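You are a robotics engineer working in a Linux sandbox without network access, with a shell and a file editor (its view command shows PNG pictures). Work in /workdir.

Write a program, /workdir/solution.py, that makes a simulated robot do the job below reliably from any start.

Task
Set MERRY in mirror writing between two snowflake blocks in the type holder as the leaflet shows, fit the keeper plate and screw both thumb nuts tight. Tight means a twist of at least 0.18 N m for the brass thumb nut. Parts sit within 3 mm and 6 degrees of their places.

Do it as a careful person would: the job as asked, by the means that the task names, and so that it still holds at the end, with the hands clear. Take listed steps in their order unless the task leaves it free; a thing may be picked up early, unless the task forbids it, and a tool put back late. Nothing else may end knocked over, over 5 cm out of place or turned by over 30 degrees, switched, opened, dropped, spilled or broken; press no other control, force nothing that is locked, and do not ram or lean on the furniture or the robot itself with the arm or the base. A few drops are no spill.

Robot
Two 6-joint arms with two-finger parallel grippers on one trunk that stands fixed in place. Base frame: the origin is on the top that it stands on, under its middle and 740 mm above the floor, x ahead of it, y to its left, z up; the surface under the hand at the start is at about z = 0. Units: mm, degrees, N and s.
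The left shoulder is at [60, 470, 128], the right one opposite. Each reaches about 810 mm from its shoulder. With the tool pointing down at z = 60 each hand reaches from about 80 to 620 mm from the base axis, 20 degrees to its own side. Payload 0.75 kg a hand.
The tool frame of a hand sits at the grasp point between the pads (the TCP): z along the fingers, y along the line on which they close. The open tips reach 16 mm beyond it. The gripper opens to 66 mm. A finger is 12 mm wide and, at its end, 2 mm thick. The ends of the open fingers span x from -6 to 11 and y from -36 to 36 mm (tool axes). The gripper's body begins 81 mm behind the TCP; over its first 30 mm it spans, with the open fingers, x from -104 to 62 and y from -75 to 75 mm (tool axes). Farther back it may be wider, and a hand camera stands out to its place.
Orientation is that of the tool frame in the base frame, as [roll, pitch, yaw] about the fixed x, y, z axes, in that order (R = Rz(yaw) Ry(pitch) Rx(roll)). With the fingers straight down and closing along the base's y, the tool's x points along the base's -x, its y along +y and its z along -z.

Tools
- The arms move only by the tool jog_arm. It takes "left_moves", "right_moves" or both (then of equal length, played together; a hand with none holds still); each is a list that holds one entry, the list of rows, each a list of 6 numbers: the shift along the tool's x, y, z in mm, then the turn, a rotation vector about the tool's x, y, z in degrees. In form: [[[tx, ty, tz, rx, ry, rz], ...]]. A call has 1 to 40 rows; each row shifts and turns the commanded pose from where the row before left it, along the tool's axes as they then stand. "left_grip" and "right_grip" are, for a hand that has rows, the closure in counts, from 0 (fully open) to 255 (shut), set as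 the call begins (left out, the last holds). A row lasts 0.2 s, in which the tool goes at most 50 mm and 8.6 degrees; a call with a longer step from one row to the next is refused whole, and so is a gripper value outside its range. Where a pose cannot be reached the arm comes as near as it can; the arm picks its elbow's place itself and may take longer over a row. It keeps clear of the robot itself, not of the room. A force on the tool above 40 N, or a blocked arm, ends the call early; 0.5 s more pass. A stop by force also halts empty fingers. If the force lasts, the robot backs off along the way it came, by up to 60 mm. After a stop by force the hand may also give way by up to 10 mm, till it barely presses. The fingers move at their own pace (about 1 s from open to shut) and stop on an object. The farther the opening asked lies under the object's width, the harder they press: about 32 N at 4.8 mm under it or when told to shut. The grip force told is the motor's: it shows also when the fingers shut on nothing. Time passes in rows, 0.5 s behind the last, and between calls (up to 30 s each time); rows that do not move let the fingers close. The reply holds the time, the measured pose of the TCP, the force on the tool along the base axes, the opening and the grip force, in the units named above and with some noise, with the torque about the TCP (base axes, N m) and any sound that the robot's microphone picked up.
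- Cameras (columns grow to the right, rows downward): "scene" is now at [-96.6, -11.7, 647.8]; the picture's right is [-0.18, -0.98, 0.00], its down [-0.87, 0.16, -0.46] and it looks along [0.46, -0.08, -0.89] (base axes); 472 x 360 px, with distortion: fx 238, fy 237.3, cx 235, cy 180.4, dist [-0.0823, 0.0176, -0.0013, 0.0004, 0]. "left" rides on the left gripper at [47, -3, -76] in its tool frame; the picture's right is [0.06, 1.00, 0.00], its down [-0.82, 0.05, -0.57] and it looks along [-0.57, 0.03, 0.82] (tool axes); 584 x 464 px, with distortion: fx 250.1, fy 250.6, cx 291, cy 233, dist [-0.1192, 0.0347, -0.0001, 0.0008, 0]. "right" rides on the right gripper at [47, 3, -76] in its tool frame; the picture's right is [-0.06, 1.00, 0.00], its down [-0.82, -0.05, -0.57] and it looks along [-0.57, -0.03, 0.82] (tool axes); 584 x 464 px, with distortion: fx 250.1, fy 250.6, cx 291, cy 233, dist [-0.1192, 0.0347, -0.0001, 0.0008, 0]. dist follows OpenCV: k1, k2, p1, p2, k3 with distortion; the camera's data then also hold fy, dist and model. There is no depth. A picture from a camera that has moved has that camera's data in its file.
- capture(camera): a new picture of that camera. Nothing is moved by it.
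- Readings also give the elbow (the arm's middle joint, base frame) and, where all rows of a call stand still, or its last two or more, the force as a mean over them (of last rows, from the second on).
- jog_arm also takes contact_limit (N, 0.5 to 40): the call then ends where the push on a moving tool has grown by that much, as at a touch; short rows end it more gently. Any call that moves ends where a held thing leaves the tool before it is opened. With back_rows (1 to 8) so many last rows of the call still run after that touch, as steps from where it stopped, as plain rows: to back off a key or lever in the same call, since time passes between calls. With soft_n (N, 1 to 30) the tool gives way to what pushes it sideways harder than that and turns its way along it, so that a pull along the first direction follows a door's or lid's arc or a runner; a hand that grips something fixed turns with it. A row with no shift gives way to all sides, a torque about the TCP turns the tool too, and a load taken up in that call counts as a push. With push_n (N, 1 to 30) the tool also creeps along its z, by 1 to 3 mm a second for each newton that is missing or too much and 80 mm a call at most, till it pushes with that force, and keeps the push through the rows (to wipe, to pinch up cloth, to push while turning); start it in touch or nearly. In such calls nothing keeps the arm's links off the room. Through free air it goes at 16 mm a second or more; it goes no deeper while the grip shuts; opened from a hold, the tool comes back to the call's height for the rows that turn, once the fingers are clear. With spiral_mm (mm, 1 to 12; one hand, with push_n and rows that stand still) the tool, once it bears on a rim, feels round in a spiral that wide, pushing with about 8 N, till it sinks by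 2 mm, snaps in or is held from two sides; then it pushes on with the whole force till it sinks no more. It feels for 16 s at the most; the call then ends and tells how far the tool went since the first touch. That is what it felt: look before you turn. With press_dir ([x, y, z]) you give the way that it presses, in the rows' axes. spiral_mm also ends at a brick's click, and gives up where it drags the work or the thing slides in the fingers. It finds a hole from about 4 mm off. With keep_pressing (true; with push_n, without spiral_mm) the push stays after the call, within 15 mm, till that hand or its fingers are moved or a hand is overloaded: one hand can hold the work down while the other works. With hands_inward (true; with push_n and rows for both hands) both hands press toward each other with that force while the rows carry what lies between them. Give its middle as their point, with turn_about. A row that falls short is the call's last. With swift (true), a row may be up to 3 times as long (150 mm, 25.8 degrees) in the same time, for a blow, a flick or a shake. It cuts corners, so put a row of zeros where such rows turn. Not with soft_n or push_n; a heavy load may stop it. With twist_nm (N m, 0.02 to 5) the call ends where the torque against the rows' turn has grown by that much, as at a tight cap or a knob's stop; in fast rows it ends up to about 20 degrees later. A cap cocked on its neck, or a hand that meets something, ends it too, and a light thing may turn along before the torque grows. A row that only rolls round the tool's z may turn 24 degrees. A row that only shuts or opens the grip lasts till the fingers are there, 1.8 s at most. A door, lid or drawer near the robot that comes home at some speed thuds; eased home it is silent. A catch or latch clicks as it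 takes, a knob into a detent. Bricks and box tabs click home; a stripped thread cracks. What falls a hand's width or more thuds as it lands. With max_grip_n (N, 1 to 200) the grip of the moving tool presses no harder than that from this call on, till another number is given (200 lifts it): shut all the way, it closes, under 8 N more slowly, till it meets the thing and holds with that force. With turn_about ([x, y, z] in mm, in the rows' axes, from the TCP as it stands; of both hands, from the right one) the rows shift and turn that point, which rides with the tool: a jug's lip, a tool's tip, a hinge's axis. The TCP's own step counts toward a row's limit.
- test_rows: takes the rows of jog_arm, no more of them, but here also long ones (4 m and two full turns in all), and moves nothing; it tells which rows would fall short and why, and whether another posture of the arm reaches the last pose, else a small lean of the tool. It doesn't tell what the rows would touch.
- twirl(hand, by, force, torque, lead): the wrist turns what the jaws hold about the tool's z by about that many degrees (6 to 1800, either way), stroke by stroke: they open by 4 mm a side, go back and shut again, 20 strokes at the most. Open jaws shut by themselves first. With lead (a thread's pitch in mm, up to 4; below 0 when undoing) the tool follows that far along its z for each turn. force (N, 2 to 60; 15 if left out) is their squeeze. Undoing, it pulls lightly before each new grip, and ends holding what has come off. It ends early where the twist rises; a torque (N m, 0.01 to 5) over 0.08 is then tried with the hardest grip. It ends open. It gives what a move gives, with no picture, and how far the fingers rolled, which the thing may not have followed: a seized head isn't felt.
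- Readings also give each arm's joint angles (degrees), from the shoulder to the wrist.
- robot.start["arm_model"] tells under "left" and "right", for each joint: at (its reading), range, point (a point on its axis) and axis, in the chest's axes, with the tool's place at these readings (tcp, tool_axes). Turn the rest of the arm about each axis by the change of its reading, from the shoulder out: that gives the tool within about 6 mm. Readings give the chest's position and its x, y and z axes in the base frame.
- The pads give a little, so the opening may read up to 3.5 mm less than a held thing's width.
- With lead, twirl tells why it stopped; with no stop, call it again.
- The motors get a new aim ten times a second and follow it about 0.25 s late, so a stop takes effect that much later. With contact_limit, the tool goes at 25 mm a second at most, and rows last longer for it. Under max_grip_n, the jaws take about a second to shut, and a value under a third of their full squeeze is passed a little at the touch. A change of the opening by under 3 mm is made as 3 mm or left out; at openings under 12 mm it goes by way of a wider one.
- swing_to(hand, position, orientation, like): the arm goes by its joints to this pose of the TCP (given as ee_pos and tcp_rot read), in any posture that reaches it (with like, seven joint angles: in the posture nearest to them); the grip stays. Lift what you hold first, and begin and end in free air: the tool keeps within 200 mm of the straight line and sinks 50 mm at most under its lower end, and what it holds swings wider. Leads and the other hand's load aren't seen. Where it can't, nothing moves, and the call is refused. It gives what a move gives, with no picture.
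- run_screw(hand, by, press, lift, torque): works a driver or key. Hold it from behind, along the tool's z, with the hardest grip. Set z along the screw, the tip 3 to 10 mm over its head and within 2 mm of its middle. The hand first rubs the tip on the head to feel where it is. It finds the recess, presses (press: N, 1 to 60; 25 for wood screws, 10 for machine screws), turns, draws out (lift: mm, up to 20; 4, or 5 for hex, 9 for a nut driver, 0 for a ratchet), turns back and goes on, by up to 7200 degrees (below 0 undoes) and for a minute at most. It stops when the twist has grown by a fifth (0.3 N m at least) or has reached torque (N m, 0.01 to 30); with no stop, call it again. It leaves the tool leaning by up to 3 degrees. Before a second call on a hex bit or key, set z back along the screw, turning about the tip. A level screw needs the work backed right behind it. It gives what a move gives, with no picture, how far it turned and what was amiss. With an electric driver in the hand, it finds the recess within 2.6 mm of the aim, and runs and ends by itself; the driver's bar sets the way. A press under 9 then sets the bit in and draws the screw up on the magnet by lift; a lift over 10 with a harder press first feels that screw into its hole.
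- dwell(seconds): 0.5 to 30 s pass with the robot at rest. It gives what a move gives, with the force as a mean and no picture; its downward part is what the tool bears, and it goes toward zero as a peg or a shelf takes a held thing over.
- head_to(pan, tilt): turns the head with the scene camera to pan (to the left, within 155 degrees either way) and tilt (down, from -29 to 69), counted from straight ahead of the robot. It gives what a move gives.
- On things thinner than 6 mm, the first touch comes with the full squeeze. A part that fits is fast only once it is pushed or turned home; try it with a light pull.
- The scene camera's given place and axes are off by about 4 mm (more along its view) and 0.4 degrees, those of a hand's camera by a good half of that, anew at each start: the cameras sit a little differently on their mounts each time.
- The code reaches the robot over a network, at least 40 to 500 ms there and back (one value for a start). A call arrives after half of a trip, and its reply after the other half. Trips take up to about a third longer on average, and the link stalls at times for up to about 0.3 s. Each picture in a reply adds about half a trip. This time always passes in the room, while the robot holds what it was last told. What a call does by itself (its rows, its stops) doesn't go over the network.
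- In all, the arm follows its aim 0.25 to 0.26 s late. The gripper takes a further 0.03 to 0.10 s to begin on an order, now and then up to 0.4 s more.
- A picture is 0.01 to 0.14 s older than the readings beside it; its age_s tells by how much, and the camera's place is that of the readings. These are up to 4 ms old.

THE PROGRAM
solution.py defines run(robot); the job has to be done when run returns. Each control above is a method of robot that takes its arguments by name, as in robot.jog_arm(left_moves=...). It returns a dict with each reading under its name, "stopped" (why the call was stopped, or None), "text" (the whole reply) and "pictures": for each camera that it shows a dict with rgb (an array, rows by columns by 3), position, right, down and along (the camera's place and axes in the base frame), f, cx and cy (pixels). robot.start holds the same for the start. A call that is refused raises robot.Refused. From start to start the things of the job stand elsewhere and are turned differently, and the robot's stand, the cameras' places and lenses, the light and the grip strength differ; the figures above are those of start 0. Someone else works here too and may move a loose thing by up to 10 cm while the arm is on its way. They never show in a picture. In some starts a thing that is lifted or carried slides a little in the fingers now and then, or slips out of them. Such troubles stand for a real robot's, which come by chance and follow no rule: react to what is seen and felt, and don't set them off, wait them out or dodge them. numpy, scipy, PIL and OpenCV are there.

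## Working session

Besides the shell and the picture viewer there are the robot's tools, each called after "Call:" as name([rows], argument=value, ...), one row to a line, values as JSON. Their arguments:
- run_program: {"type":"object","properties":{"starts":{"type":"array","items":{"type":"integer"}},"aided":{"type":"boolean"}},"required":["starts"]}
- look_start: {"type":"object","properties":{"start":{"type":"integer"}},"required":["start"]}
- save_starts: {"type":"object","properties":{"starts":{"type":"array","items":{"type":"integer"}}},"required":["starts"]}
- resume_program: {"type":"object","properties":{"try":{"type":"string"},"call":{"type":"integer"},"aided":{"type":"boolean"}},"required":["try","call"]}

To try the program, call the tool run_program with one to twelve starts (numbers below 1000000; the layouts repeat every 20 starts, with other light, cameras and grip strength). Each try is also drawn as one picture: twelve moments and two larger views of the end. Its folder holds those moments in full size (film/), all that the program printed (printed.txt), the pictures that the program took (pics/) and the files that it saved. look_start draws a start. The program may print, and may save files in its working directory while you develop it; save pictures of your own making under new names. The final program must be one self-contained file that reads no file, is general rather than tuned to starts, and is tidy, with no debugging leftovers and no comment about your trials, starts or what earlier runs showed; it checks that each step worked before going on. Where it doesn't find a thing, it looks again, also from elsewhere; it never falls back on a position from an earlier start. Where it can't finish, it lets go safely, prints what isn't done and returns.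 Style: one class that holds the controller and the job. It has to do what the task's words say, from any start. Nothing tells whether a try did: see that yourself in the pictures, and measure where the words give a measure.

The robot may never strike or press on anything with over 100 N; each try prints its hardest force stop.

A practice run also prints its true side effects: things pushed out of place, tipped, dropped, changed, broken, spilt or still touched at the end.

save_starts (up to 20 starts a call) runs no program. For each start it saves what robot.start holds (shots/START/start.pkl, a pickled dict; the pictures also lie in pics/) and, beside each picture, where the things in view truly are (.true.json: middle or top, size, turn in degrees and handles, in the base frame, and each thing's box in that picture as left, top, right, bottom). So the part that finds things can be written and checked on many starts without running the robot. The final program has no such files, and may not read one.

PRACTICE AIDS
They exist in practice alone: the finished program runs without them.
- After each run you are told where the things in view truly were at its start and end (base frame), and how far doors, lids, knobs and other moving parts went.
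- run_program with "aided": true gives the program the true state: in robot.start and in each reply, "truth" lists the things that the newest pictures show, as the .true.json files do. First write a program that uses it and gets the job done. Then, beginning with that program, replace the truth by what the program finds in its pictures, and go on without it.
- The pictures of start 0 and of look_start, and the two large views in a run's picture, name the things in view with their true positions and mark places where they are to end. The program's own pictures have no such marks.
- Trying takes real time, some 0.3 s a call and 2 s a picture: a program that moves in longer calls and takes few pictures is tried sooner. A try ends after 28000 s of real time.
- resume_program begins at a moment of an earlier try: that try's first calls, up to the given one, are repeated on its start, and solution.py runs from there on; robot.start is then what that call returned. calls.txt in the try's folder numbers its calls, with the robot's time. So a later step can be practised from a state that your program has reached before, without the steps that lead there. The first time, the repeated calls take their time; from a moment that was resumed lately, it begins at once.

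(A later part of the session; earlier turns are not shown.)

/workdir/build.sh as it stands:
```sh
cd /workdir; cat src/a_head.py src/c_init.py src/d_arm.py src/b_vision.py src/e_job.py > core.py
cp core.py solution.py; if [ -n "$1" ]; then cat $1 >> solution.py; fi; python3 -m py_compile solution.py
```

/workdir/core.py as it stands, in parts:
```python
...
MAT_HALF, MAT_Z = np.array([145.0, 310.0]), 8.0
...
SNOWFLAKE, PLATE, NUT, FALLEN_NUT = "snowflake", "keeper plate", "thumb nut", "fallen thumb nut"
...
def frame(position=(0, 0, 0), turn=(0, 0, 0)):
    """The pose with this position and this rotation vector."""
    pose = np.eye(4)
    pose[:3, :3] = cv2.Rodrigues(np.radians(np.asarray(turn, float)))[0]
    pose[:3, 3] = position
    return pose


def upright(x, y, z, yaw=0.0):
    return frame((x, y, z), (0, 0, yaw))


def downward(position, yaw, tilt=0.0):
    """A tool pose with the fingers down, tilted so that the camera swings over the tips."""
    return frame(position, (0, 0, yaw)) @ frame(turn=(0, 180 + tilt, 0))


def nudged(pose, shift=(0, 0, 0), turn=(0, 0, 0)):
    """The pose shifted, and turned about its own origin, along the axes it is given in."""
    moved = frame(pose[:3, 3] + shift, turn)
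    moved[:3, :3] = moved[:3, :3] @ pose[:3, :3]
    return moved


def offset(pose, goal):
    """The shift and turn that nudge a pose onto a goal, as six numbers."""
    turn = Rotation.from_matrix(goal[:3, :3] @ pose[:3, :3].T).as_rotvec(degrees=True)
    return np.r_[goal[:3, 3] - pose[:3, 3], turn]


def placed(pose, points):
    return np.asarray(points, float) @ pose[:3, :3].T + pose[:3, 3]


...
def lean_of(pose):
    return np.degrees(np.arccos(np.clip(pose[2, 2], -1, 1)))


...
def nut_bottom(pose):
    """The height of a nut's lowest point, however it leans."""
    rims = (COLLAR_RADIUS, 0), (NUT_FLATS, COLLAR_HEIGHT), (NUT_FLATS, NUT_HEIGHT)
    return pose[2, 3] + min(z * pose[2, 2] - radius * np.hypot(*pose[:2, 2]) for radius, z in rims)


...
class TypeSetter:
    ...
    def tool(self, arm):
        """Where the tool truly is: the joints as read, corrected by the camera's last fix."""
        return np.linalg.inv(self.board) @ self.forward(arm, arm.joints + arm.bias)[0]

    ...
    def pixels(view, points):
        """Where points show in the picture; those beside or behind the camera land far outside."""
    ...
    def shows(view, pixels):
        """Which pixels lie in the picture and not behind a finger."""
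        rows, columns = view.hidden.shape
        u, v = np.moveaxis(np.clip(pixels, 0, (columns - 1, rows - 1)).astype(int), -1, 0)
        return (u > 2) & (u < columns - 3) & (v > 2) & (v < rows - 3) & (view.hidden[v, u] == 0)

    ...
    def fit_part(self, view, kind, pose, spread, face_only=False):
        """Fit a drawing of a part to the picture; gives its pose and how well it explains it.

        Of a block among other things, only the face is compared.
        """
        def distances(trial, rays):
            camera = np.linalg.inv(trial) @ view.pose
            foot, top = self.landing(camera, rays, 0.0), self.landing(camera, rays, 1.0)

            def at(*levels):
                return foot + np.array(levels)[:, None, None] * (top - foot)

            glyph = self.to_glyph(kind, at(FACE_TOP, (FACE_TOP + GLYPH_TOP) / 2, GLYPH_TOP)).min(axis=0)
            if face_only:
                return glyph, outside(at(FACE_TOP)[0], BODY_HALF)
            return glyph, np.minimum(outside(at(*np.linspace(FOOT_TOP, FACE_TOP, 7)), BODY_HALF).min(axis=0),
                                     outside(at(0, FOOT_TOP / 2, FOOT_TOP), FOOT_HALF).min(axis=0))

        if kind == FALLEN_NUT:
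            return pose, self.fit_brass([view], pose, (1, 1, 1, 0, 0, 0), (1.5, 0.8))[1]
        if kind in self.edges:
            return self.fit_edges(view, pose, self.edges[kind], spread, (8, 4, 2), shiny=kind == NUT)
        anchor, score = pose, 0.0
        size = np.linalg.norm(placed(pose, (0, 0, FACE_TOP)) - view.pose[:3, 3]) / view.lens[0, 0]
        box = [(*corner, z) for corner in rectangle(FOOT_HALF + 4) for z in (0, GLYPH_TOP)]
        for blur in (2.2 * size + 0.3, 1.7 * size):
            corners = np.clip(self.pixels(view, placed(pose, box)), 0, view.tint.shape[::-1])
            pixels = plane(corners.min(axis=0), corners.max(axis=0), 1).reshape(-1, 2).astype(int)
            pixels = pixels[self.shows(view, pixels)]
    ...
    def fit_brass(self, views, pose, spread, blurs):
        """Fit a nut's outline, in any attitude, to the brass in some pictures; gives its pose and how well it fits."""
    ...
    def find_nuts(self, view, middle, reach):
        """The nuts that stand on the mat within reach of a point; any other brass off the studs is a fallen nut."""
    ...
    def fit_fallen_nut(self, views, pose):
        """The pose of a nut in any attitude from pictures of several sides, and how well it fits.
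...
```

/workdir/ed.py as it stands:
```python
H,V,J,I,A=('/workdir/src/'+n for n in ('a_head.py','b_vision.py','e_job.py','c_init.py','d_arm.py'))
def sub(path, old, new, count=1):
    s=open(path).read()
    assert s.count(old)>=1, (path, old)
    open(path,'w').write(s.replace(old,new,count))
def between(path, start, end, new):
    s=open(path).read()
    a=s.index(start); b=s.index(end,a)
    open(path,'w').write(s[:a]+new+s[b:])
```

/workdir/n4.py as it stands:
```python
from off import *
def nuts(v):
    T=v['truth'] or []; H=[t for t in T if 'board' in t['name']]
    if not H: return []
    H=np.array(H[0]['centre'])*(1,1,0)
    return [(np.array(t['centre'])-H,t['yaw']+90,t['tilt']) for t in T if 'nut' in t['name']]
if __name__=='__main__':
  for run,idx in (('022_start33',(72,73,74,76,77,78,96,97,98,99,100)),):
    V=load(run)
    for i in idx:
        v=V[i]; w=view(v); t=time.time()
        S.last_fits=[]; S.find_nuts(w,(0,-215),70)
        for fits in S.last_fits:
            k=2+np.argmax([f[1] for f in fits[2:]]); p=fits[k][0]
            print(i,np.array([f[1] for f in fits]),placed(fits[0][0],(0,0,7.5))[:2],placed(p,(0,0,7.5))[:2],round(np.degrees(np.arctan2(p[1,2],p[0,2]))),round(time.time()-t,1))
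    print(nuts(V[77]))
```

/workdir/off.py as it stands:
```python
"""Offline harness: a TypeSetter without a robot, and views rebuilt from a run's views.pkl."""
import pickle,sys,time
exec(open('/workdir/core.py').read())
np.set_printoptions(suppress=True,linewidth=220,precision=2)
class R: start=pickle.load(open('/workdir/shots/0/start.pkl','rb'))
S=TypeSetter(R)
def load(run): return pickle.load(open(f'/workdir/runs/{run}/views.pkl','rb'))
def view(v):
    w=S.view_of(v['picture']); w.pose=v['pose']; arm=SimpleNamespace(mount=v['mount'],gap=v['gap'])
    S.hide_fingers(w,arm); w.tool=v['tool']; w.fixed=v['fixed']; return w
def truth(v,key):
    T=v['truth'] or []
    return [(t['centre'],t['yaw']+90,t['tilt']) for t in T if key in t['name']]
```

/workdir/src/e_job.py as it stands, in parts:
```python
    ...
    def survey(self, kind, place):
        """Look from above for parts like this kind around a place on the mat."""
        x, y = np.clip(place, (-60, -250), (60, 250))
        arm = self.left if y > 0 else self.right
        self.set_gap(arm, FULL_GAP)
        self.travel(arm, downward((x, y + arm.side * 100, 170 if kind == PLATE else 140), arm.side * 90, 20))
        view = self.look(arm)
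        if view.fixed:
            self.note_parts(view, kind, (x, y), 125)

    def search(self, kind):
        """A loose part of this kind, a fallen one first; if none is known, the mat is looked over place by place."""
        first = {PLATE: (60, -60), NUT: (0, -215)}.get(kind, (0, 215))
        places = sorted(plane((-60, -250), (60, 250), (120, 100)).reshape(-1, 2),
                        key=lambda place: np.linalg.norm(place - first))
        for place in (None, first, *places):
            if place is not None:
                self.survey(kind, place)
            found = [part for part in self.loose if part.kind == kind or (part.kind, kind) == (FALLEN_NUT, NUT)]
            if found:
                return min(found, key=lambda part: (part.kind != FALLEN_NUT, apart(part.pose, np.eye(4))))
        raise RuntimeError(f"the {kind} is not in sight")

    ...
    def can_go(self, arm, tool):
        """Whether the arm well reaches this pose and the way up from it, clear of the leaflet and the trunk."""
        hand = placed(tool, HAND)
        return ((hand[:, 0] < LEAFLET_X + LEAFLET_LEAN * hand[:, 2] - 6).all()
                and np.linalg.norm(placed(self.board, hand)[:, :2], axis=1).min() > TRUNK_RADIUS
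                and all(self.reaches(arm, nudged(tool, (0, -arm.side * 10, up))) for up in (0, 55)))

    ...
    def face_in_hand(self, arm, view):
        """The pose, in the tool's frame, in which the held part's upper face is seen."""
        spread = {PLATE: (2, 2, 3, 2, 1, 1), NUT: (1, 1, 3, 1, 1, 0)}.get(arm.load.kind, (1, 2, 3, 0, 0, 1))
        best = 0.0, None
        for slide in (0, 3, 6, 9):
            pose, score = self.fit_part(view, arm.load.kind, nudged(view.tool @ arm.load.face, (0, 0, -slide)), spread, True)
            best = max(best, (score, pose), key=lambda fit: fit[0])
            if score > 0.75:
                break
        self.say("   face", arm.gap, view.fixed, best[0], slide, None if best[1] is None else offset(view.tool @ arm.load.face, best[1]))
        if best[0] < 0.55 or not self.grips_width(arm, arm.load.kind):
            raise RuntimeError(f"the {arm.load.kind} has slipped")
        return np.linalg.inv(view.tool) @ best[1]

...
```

```bash
cd /workdir && cat > tmp/q.py <<'E'
import sys; sys.path.insert(0,'/workdir')
from n4 import *
S.say=lambda *w: print('   ',*w)
V=load('025_start34'); ims=[]
for i in (92,113,114,115,116,117,118,119,120,121,122,123,124,125):
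    w=view(V[i]); n=np.array([-2,-25,50.]); px=S.pixels(w,n)
    print(i,V[i]['arm'],V[i]['fixed'],w.tool[:3,3].round(),px.round(),S.shows(w,px))
    if S.shows(w,px):
        print('     ',[(p.kind,p.pose[:2,3]) for p in S.find_nuts(w,(0,-25),60)])
        ims.append(np.vstack([w.rgb[:300,100:500,::-1].astype(np.uint8),cv2.cvtColor((w.brass[:300,100:500]*255).astype(np.uint8),cv2.COLOR_GRAY2BGR)]))
cv2.imwrite('tmp/a.png',np.hstack(ims[:4]))
E
python3 tmp/q.py; sed -n '/TEST DROP at -1.39/,/not in sight/p' runs/025_start34/out.txt | grep -v -e face -e holes -e twist -e stroke | cut -c1-150 | head -20
```

```text
92 right True [  -1. -136.  141.] [283.  17.] True
      [('fallen thumb nut', array([ -2., -14.]))]
113 right True [   1. -316.  135.] [  126. -3467.] False
114 right True [ -61. -351.  141.] [ 1225. -7260.] False
115 right True [  58. -351.  139.] [-1170. -6320.] False
116 right True [ -58. -249.  141.] [ 415. -455.] False
117 right True [  60. -249.  138.] [  91. -443.] False
118 right True [ -60. -152.  142.] [375. -18.] False
119 right True [  61. -148.  138.] [184.   1.] False
120 left True [-61. 151. 133.] [ 193. -160.] False
121 left True [ 57. 150. 141.] [ 406. -101.] False
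122 left True [-60. 248. 138.] [   39. -1446.] False
123 left True [ 62. 251. 140.] [  702. -1292.] False
124 left True [-63. 350. 141.] [ -2325. -24102.] False
125 left True [ 61. 350. 141.] [  4250. -18242.] False
[376 v91] TEST DROP at -1.39 -34.71 30.00
[378 v91] TROUBLE test drop
[386 v93]   nut True 0.24 [  -1.8 -113.3   34.1] tool [   0.3 -111.8   65.7]
[390 v94] ring [ -40.9 -214.8] 0.77 0.53
[392 v95] ring [ -41.1 -214. ] 0.80 0.46
[396 v96] grip thumb nut 27.00 True 0.79 [-0.2 -0.2  1.  -0.1 -0.2  0.4]
[410 v102]   nut True 0.82 [  -0.9 -112.5   29.5] tool [  -1.1 -115.    54.3]
[417 v103]   nut True 0.81 [  -0.9 -112.4   29. ] tool [  -0.8 -112.2   44.3]
[423 v104]   nut True 0.73 [  -1.1 -112.3   28.4] tool [  -0.7 -112.1   42.1]
[434 v105]   nut True 0.72 [  -0.9 -112.6   27.9] tool [  -1.9 -114.4   42.5]
[445 v106]   nut True 0.79 [  -1.1 -112.9   26.5] tool [  -1.1 -112.7   45.2]
[450 v107]   nut True 0.85 [  -1.1 -112.8   25.9] tool [  -1.5 -112.4   45.1]
[455 v108]   nut True 0.84 [  -1.2 -112.9   25.1] tool [  -1.3 -112.3   44.9]
[460 v109]   nut True 0.82 [  -1.2 -112.8   24.5] tool [  -0.8 -112.5   44.8]
[465 v110]   nut True 0.81 [  -1.2 -112.9   23.6] tool [  -1.  -111.9   44.4]
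[479 v111]   nut True 0.82 [  -0.5 -112.8   24.7] tool [  -0.7 -112.1   44.2]
[485 v112]   nut True 0.21 [ -0.6 112.3  25.2] tool [ -1.  111.6  63.9]
[518 v122] ring [-23. 208.] 0.39 0.41
[518 v122] ring [-24. 212.] 0.40 0.35
[518 v122] ring [-26. 208.] 0.47 0.42
```

View /workdir/tmp/a.png

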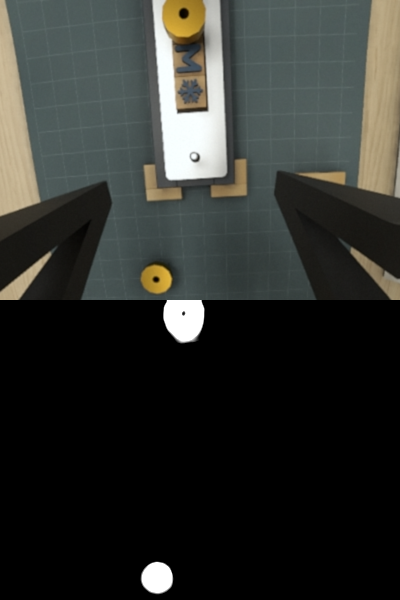

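```bash
cd /workdir && grep -n -B6 -m2 'fallen thumb nut is no longer' runs/025_start27/out.txt | grep -v ring | cut -c1-200;  grep -n -B8 -A3 'has slipped' runs/025_start33/out.txt | grep -v ring | cut -c1-200; grep -n -B3 -A1 'left the tool' runs/025_start33/out.txt | cut -c1-170 | head -5
```

```text
202-[472 v112]   nut True 0.22 [ -0.2 112.   31.4] tool [ -0.9 111.6  66.1]
203-[483 v115] examine 3 0.97 [-47.  125.7  15.1] 4.79 6.97
204-[483 v115]    truth [([-4.0, -114.0, 31.0], 259, 0), ([-52.0, 125.0, 19.0], -10, 159)]
205-[483 v115] turn left 180.00 4.79 [-112.2  135.     8.7] 8.91
206:[486 v116] TROUBLE the fallen thumb nut is no longer where it was seen
207-[490 v117]   nut True 0.25 [ -0.5 111.3  26.4] tool [ -0.9 110.6  66.9]
209-[527 v128] examine 3 0.96 [-47.  125.7  15.1] 4.11 7.09
210-[527 v128]    truth [([-4.0, -114.0, 31.0], 259, 0), ([-52.0, 125.0, 19.0], -10, 159)]
211-[527 v128] turn left 180.00 4.11 [-112.2  134.9    8.6] 7.56
212:[530 v129] TROUBLE the fallen thumb nut is no longer where it was seen
257-[612 v145] TROUBLE stopped in row 5 (left hand): the held thing left the tool; the commanded pose is now the measured one
259-[620 v147]   nut True 0.19 [  0.2 114.8  32.3] tool [  0.6 110.5  66.7]
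262-[630 v150] grip thumb nut 26.50 True 0.74 [ 0.1  1.   1.3 -0.3 -0.1 -0.1]
263-[630 v150]    face 26.50 True 0.76 0 [-0.2  0.6 -0.7  1.   0.4 -0. ]
264-[633 v151]    face 25.10 True 0.51 9 [ 0.1 -2.   4.4  1.8  0.4 -0. ]
265:[633 v151] TROUBLE the thumb nut has slipped
266-[643 v152]   nut True 0.20 [  0.1 114.7  32.7] tool [  1.3 112.7  66.8]
253-[601 v142] turn left 180.00 4.91 [-82.5  49.1   8.7] 93.57
254-[610 v145] grip fallen thumb nut 25.10 True 0.97 [ 0.7 -0.6  0.8  0.2  0.1  0.1]
255-[610 v145]    face 25.10 True 0.97 0 [0. 0. 0. 0. 0. 0.]
256:[612 v145] !! jog_arm ['stopped in row 5 (left hand): the held thing left the tool; the commanded pose is now the measured one']
257:[612 v145] TROUBLE stopped in row 5 (left hand): the held thing left the tool; the commanded pose is now the measured one
```

```bash
cd /workdir && cat > tmp/q.py <<'E'
import sys; sys.path.insert(0,'/workdir')
from n4 import *
ims=[]
for run,idx in (('025_start27',(113,114,115,116)),('025_start33',(149,150,151,152))):
  V=load(run); row=[]
  for i in idx:
    w=view(V[i]); print(run,i,[(n[0].round().tolist(),n[2]) for n in nuts(V[i])],w.tool[:3,3].round())
    row.append(np.vstack([w.rgb[90:310,140:440,::-1].astype(np.uint8),cv2.cvtColor((w.brass[90:310,140:440]*255).astype(np.uint8),cv2.COLOR_GRAY2BGR)]))
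  ims.append(np.hstack(row))
cv2.imwrite('tmp/a.png',np.vstack(ims))
V=load('025_start27')
p,sc=S.fit_fallen_nut([view(V[k]) for k in (113,114,115)],upright(-47,125,MAT_Z))
print([(round(lean_of(f[0])),round(float(nut_bottom(f[0]))),round(float(f[1]),3)) for f in S.last_fits])
print(S.fit_part(view(V[116]),FALLEN_NUT,p,None)[1])
E
python3 tmp/q.py
```

```text
025_start27 113 [([-1.0, -113.0, 32.0], 0), ([-49.0, 126.0, 20.0], 159)] [-46.  82.  92.]
025_start27 114 [([-1.0, -113.0, 32.0], 0), ([-49.0, 126.0, 20.0], 159)] [ -1. 127.  90.]
025_start27 115 [([-1.0, -113.0, 32.0], 0), ([-49.0, 126.0, 20.0], 159)] [-92. 127.  91.]
025_start27 116 [([-1.0, -113.0, 32.0], 0), ([-49.0, 126.0, 20.0], 159)] [-47. 126.  76.]
025_start33 149 [([-1.0, -112.0, 32.0], 0), ([-70.0, 53.0, 16.0], 0)] [-70.  52.  48.]
025_start33 150 [([-1.0, -112.0, 32.0], 0), ([-69.0, 53.0, 16.0], 0)] [-69.  52.  25.]
025_start33 151 [([-1.0, -112.0, 32.0], 0), ([0.0, 114.0, 70.0], 0)] [ -0. 111.  79.]
025_start33 152 [([-1.0, -112.0, 32.0], 0), ([-70.0, 57.0, 16.0], 0)] [  1. 113.  67.]
[(7, 7, 0.968), (176, 12, 0.966), (77, 4, 0.896), (140, 6, 0.96), (26, 6, 0.941), (134, 5, 0.959), (32, 7, 0.958), (138, 5, 0.95), (47, 6, 0.95), (154, 7, 0.945), (42, 6, 0.961), (153, 8, 0.944), (40, 5, 0.947), (146, 7, 0.954)]
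0.0443877431193847
```

View /workdir/tmp/a.png

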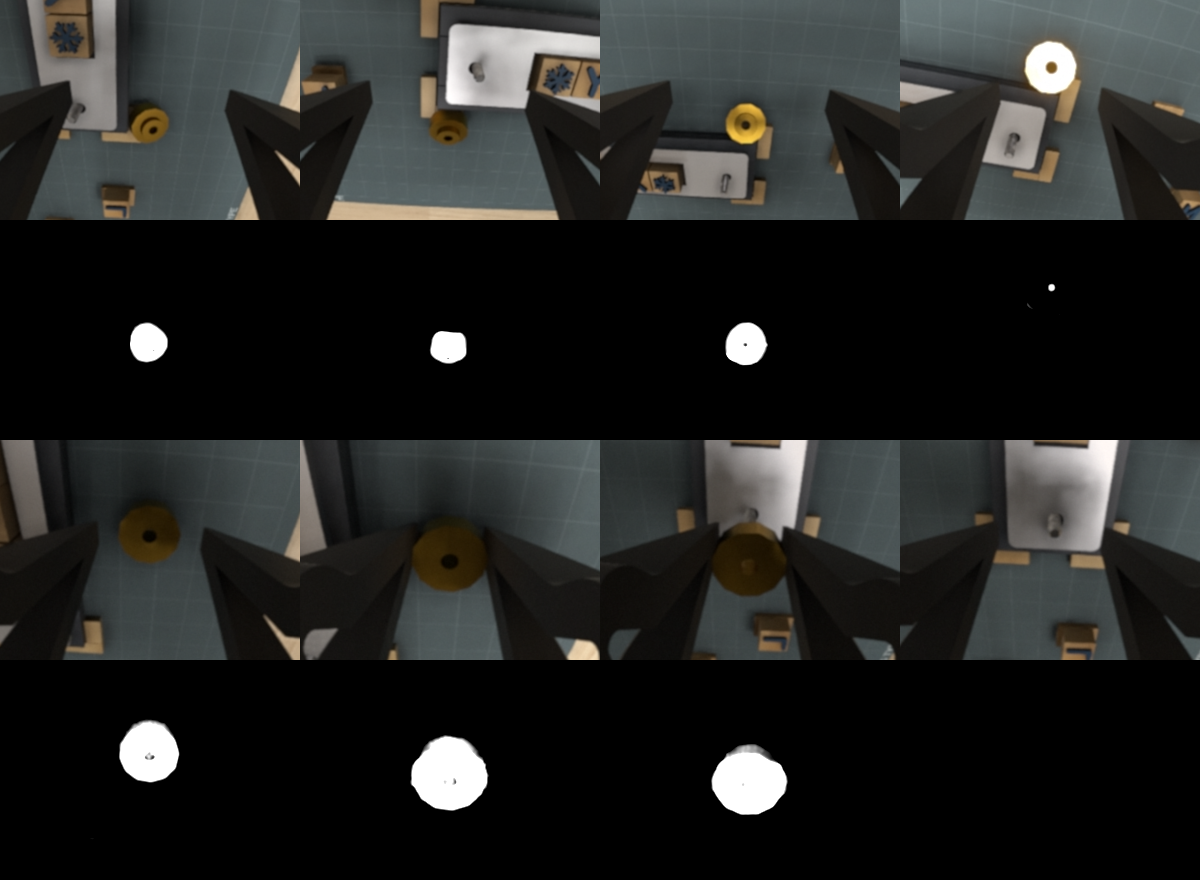

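```bash
cd /workdir && cat > tmp/q.py <<'E'
import sys,glob,re; sys.path.insert(0,'/workdir')
from n4 import *
V=load('025_start33'); w=view(V[151]); w0=view(V[150])
p0,s0=S.fit_part(w0,NUT,upright(-69,53,MAT_Z),(2,2,3,1,1,0),True)
held=np.linalg.inv(w0.tool)@p0
p,s=S.fit_part(w,NUT,w.tool@held,(1,1,3,1,1,0),True); print(s0,s,offset(w.tool@held,p))
k=5;c=S.pixels(w,placed(p,(0,0,15)));h=52
M=np.array([[k,0,k*(h-c[0])],[0,k,k*(h-c[1])]],float)
a=cv2.warpAffine(np.clip(w.rgb[...,::-1]*2.5,0,255).astype(np.uint8),M,(2*h*k,2*h*k),flags=cv2.INTER_CUBIC); b=a.copy()
for pose,col in ((w.tool@held,(0,255,0)),(p,(0,0,255))):
    px=S.pixels(w,placed(pose,S.edges[NUT][0]))
    for q,sh in zip(px@M[:,:2].T+M[:,2],S.shows(w,px)): cv2.circle(b,tuple(int(x) for x in q),2,col,-1 if sh else 1)
cv2.imwrite('tmp/a.png',np.hstack([a,b]))
sc=[]
for d in glob.glob('runs/02[245]_start*'):
    kind=None
    for l in open(d+'/out.txt'):
        m=re.search(r'\] grip (\S+)',l)
        if m: kind=m.group(1)
        m=re.search(r'v(\d+)\]\s+face (\S+) (\S+) (\S+) (\d)',l)
        if m and kind=='thumb': sc.append((float(m.group(4)),d[5:],m.group(1),m.group(5)))
sc.sort(); print(len(sc),sc[:12],np.percentile([s[0] for s in sc],[5,25,50]))
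E
python3 tmp/q.py
```

```text
0.764282049898572 0.5097578305675243 [ 0.35 -1.89  5.44  3.05 -0.75 -0.05]
421 [(0.51, '025_start33', '151', '9'), (0.6, '025_start37', '155', '9'), (0.63, '025_start37', '157', '9'), (0.65, '025_start37', '156', '9'), (0.66, '025_start37', '160', '9'), (0.66, '025_start37', '169', '9'), (0.67, '025_start37', '161', '9'), (0.67, '025_start37', '163', '9'), (0.68, '025_start33', '160', '9'), (0.69, '022_start27', '109', '9'), (0.69, '025_start33', '159', '9'), (0.69, '025_start33', '162', '9')] [0.7  0.78 0.82]
```

View /workdir/tmp/a.png

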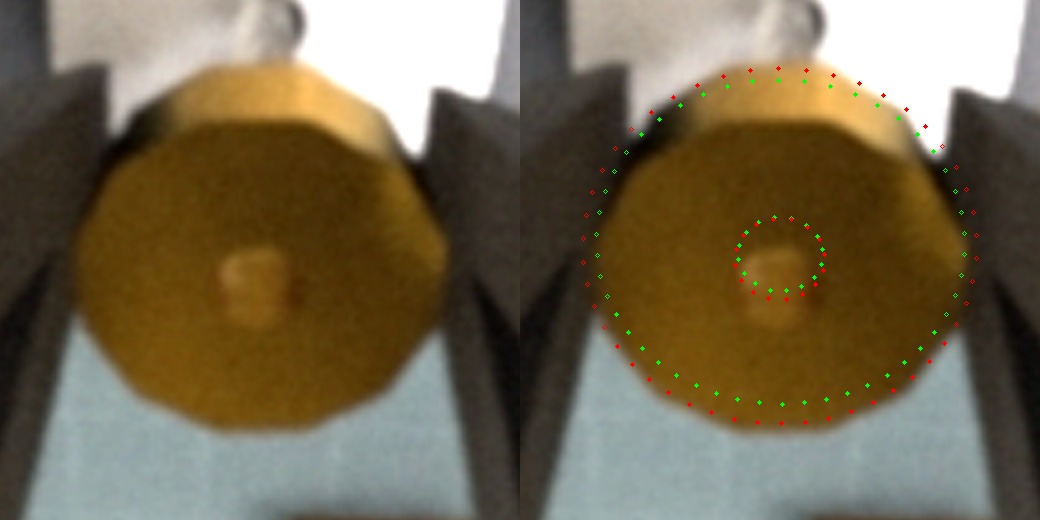

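```bash
cd /workdir && python3 - <<'E'
from ed import *
sub(V,'''            return pose, self.fit_brass([view], pose, (1, 1, 1, 0, 0, 0), (1.5, 0.8))[1]
''','''            return pose, 1.0
''')
sub(V,'''        Of a block among other things, only the face is compared.
''','''        Of a block among other things, only the face is compared. One picture cannot place a fallen nut,
        so that is left where it was examined, and only the fingers' gap tells whether it is held.
''')
sub(J,'y + arm.side * 100, 170','y + arm.side * 55, 170')
sub(J,'first = {PLATE: (60, -60),','first = {PLATE: (60, -105),')
sub(J,'''        for slide in (0, 3, 6, 9):
            pose, score = self.fit_part(view, arm.load.kind, nudged(view.tool @ arm.load.face, (0, 0, -slide)), spread, True)
''','''        for aside, slide in product((0, -2.5, 2.5), (0, 3, 6, 9)):
            guess = nudged(view.tool @ frame((aside, 0, 0)) @ arm.load.face, (0, 0, -slide))
            pose, score = self.fit_part(view, arm.load.kind, guess, spread, True)
''')
E
sh build.sh dev.py; cat > tmp/q.py <<'E'
import sys,glob,re; sys.path.insert(0,'/workdir')
from n4 import *
S.say=lambda *w: print('   ',*w)
V=load('025_start33'); w=view(V[151]); w0=view(V[150])
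p0,s0=S.fit_part(w0,NUT,upright(-69,53,MAT_Z),(2,2,3,1,1,0),True)
arm=SimpleNamespace(gap=25.1,load=SimpleNamespace(kind=NUT,face=np.linalg.inv(w0.tool)@p0))
S.face_in_hand(arm,w)
for b in ((250,-60),(300,-60),(350,-10)):
  S.board=upright(*b,0)
  print(b,[(x,y) for x in (-60,60) for y in (-250,-150,-50,0,1,50,150,250) for z in (140,170) for arm in [S.left if y>0 else S.right] if not S.can_go(arm,downward((x,y+arm.side*55,z),arm.side*90,20))])
E
python3 tmp/q.py; cat sm.sh
```

```text
       face 25.1 True 0.7051636100734596 9 [ 0.02  3.73 -1.81  0.39  0.14 -0.  ]
(250, -60) []
(300, -60) []
(350, -10) []
#!/bin/sh
# short summary of runs: sm.sh 019
for d in /workdir/runs/$1_start*; do echo "== $d"; grep -h "TROUBLE\|!!\|END\|NOFIX\|Traceback\|Error" $d/out.txt | cut -c1-${2:-170} | head -${3:-14}; done
```

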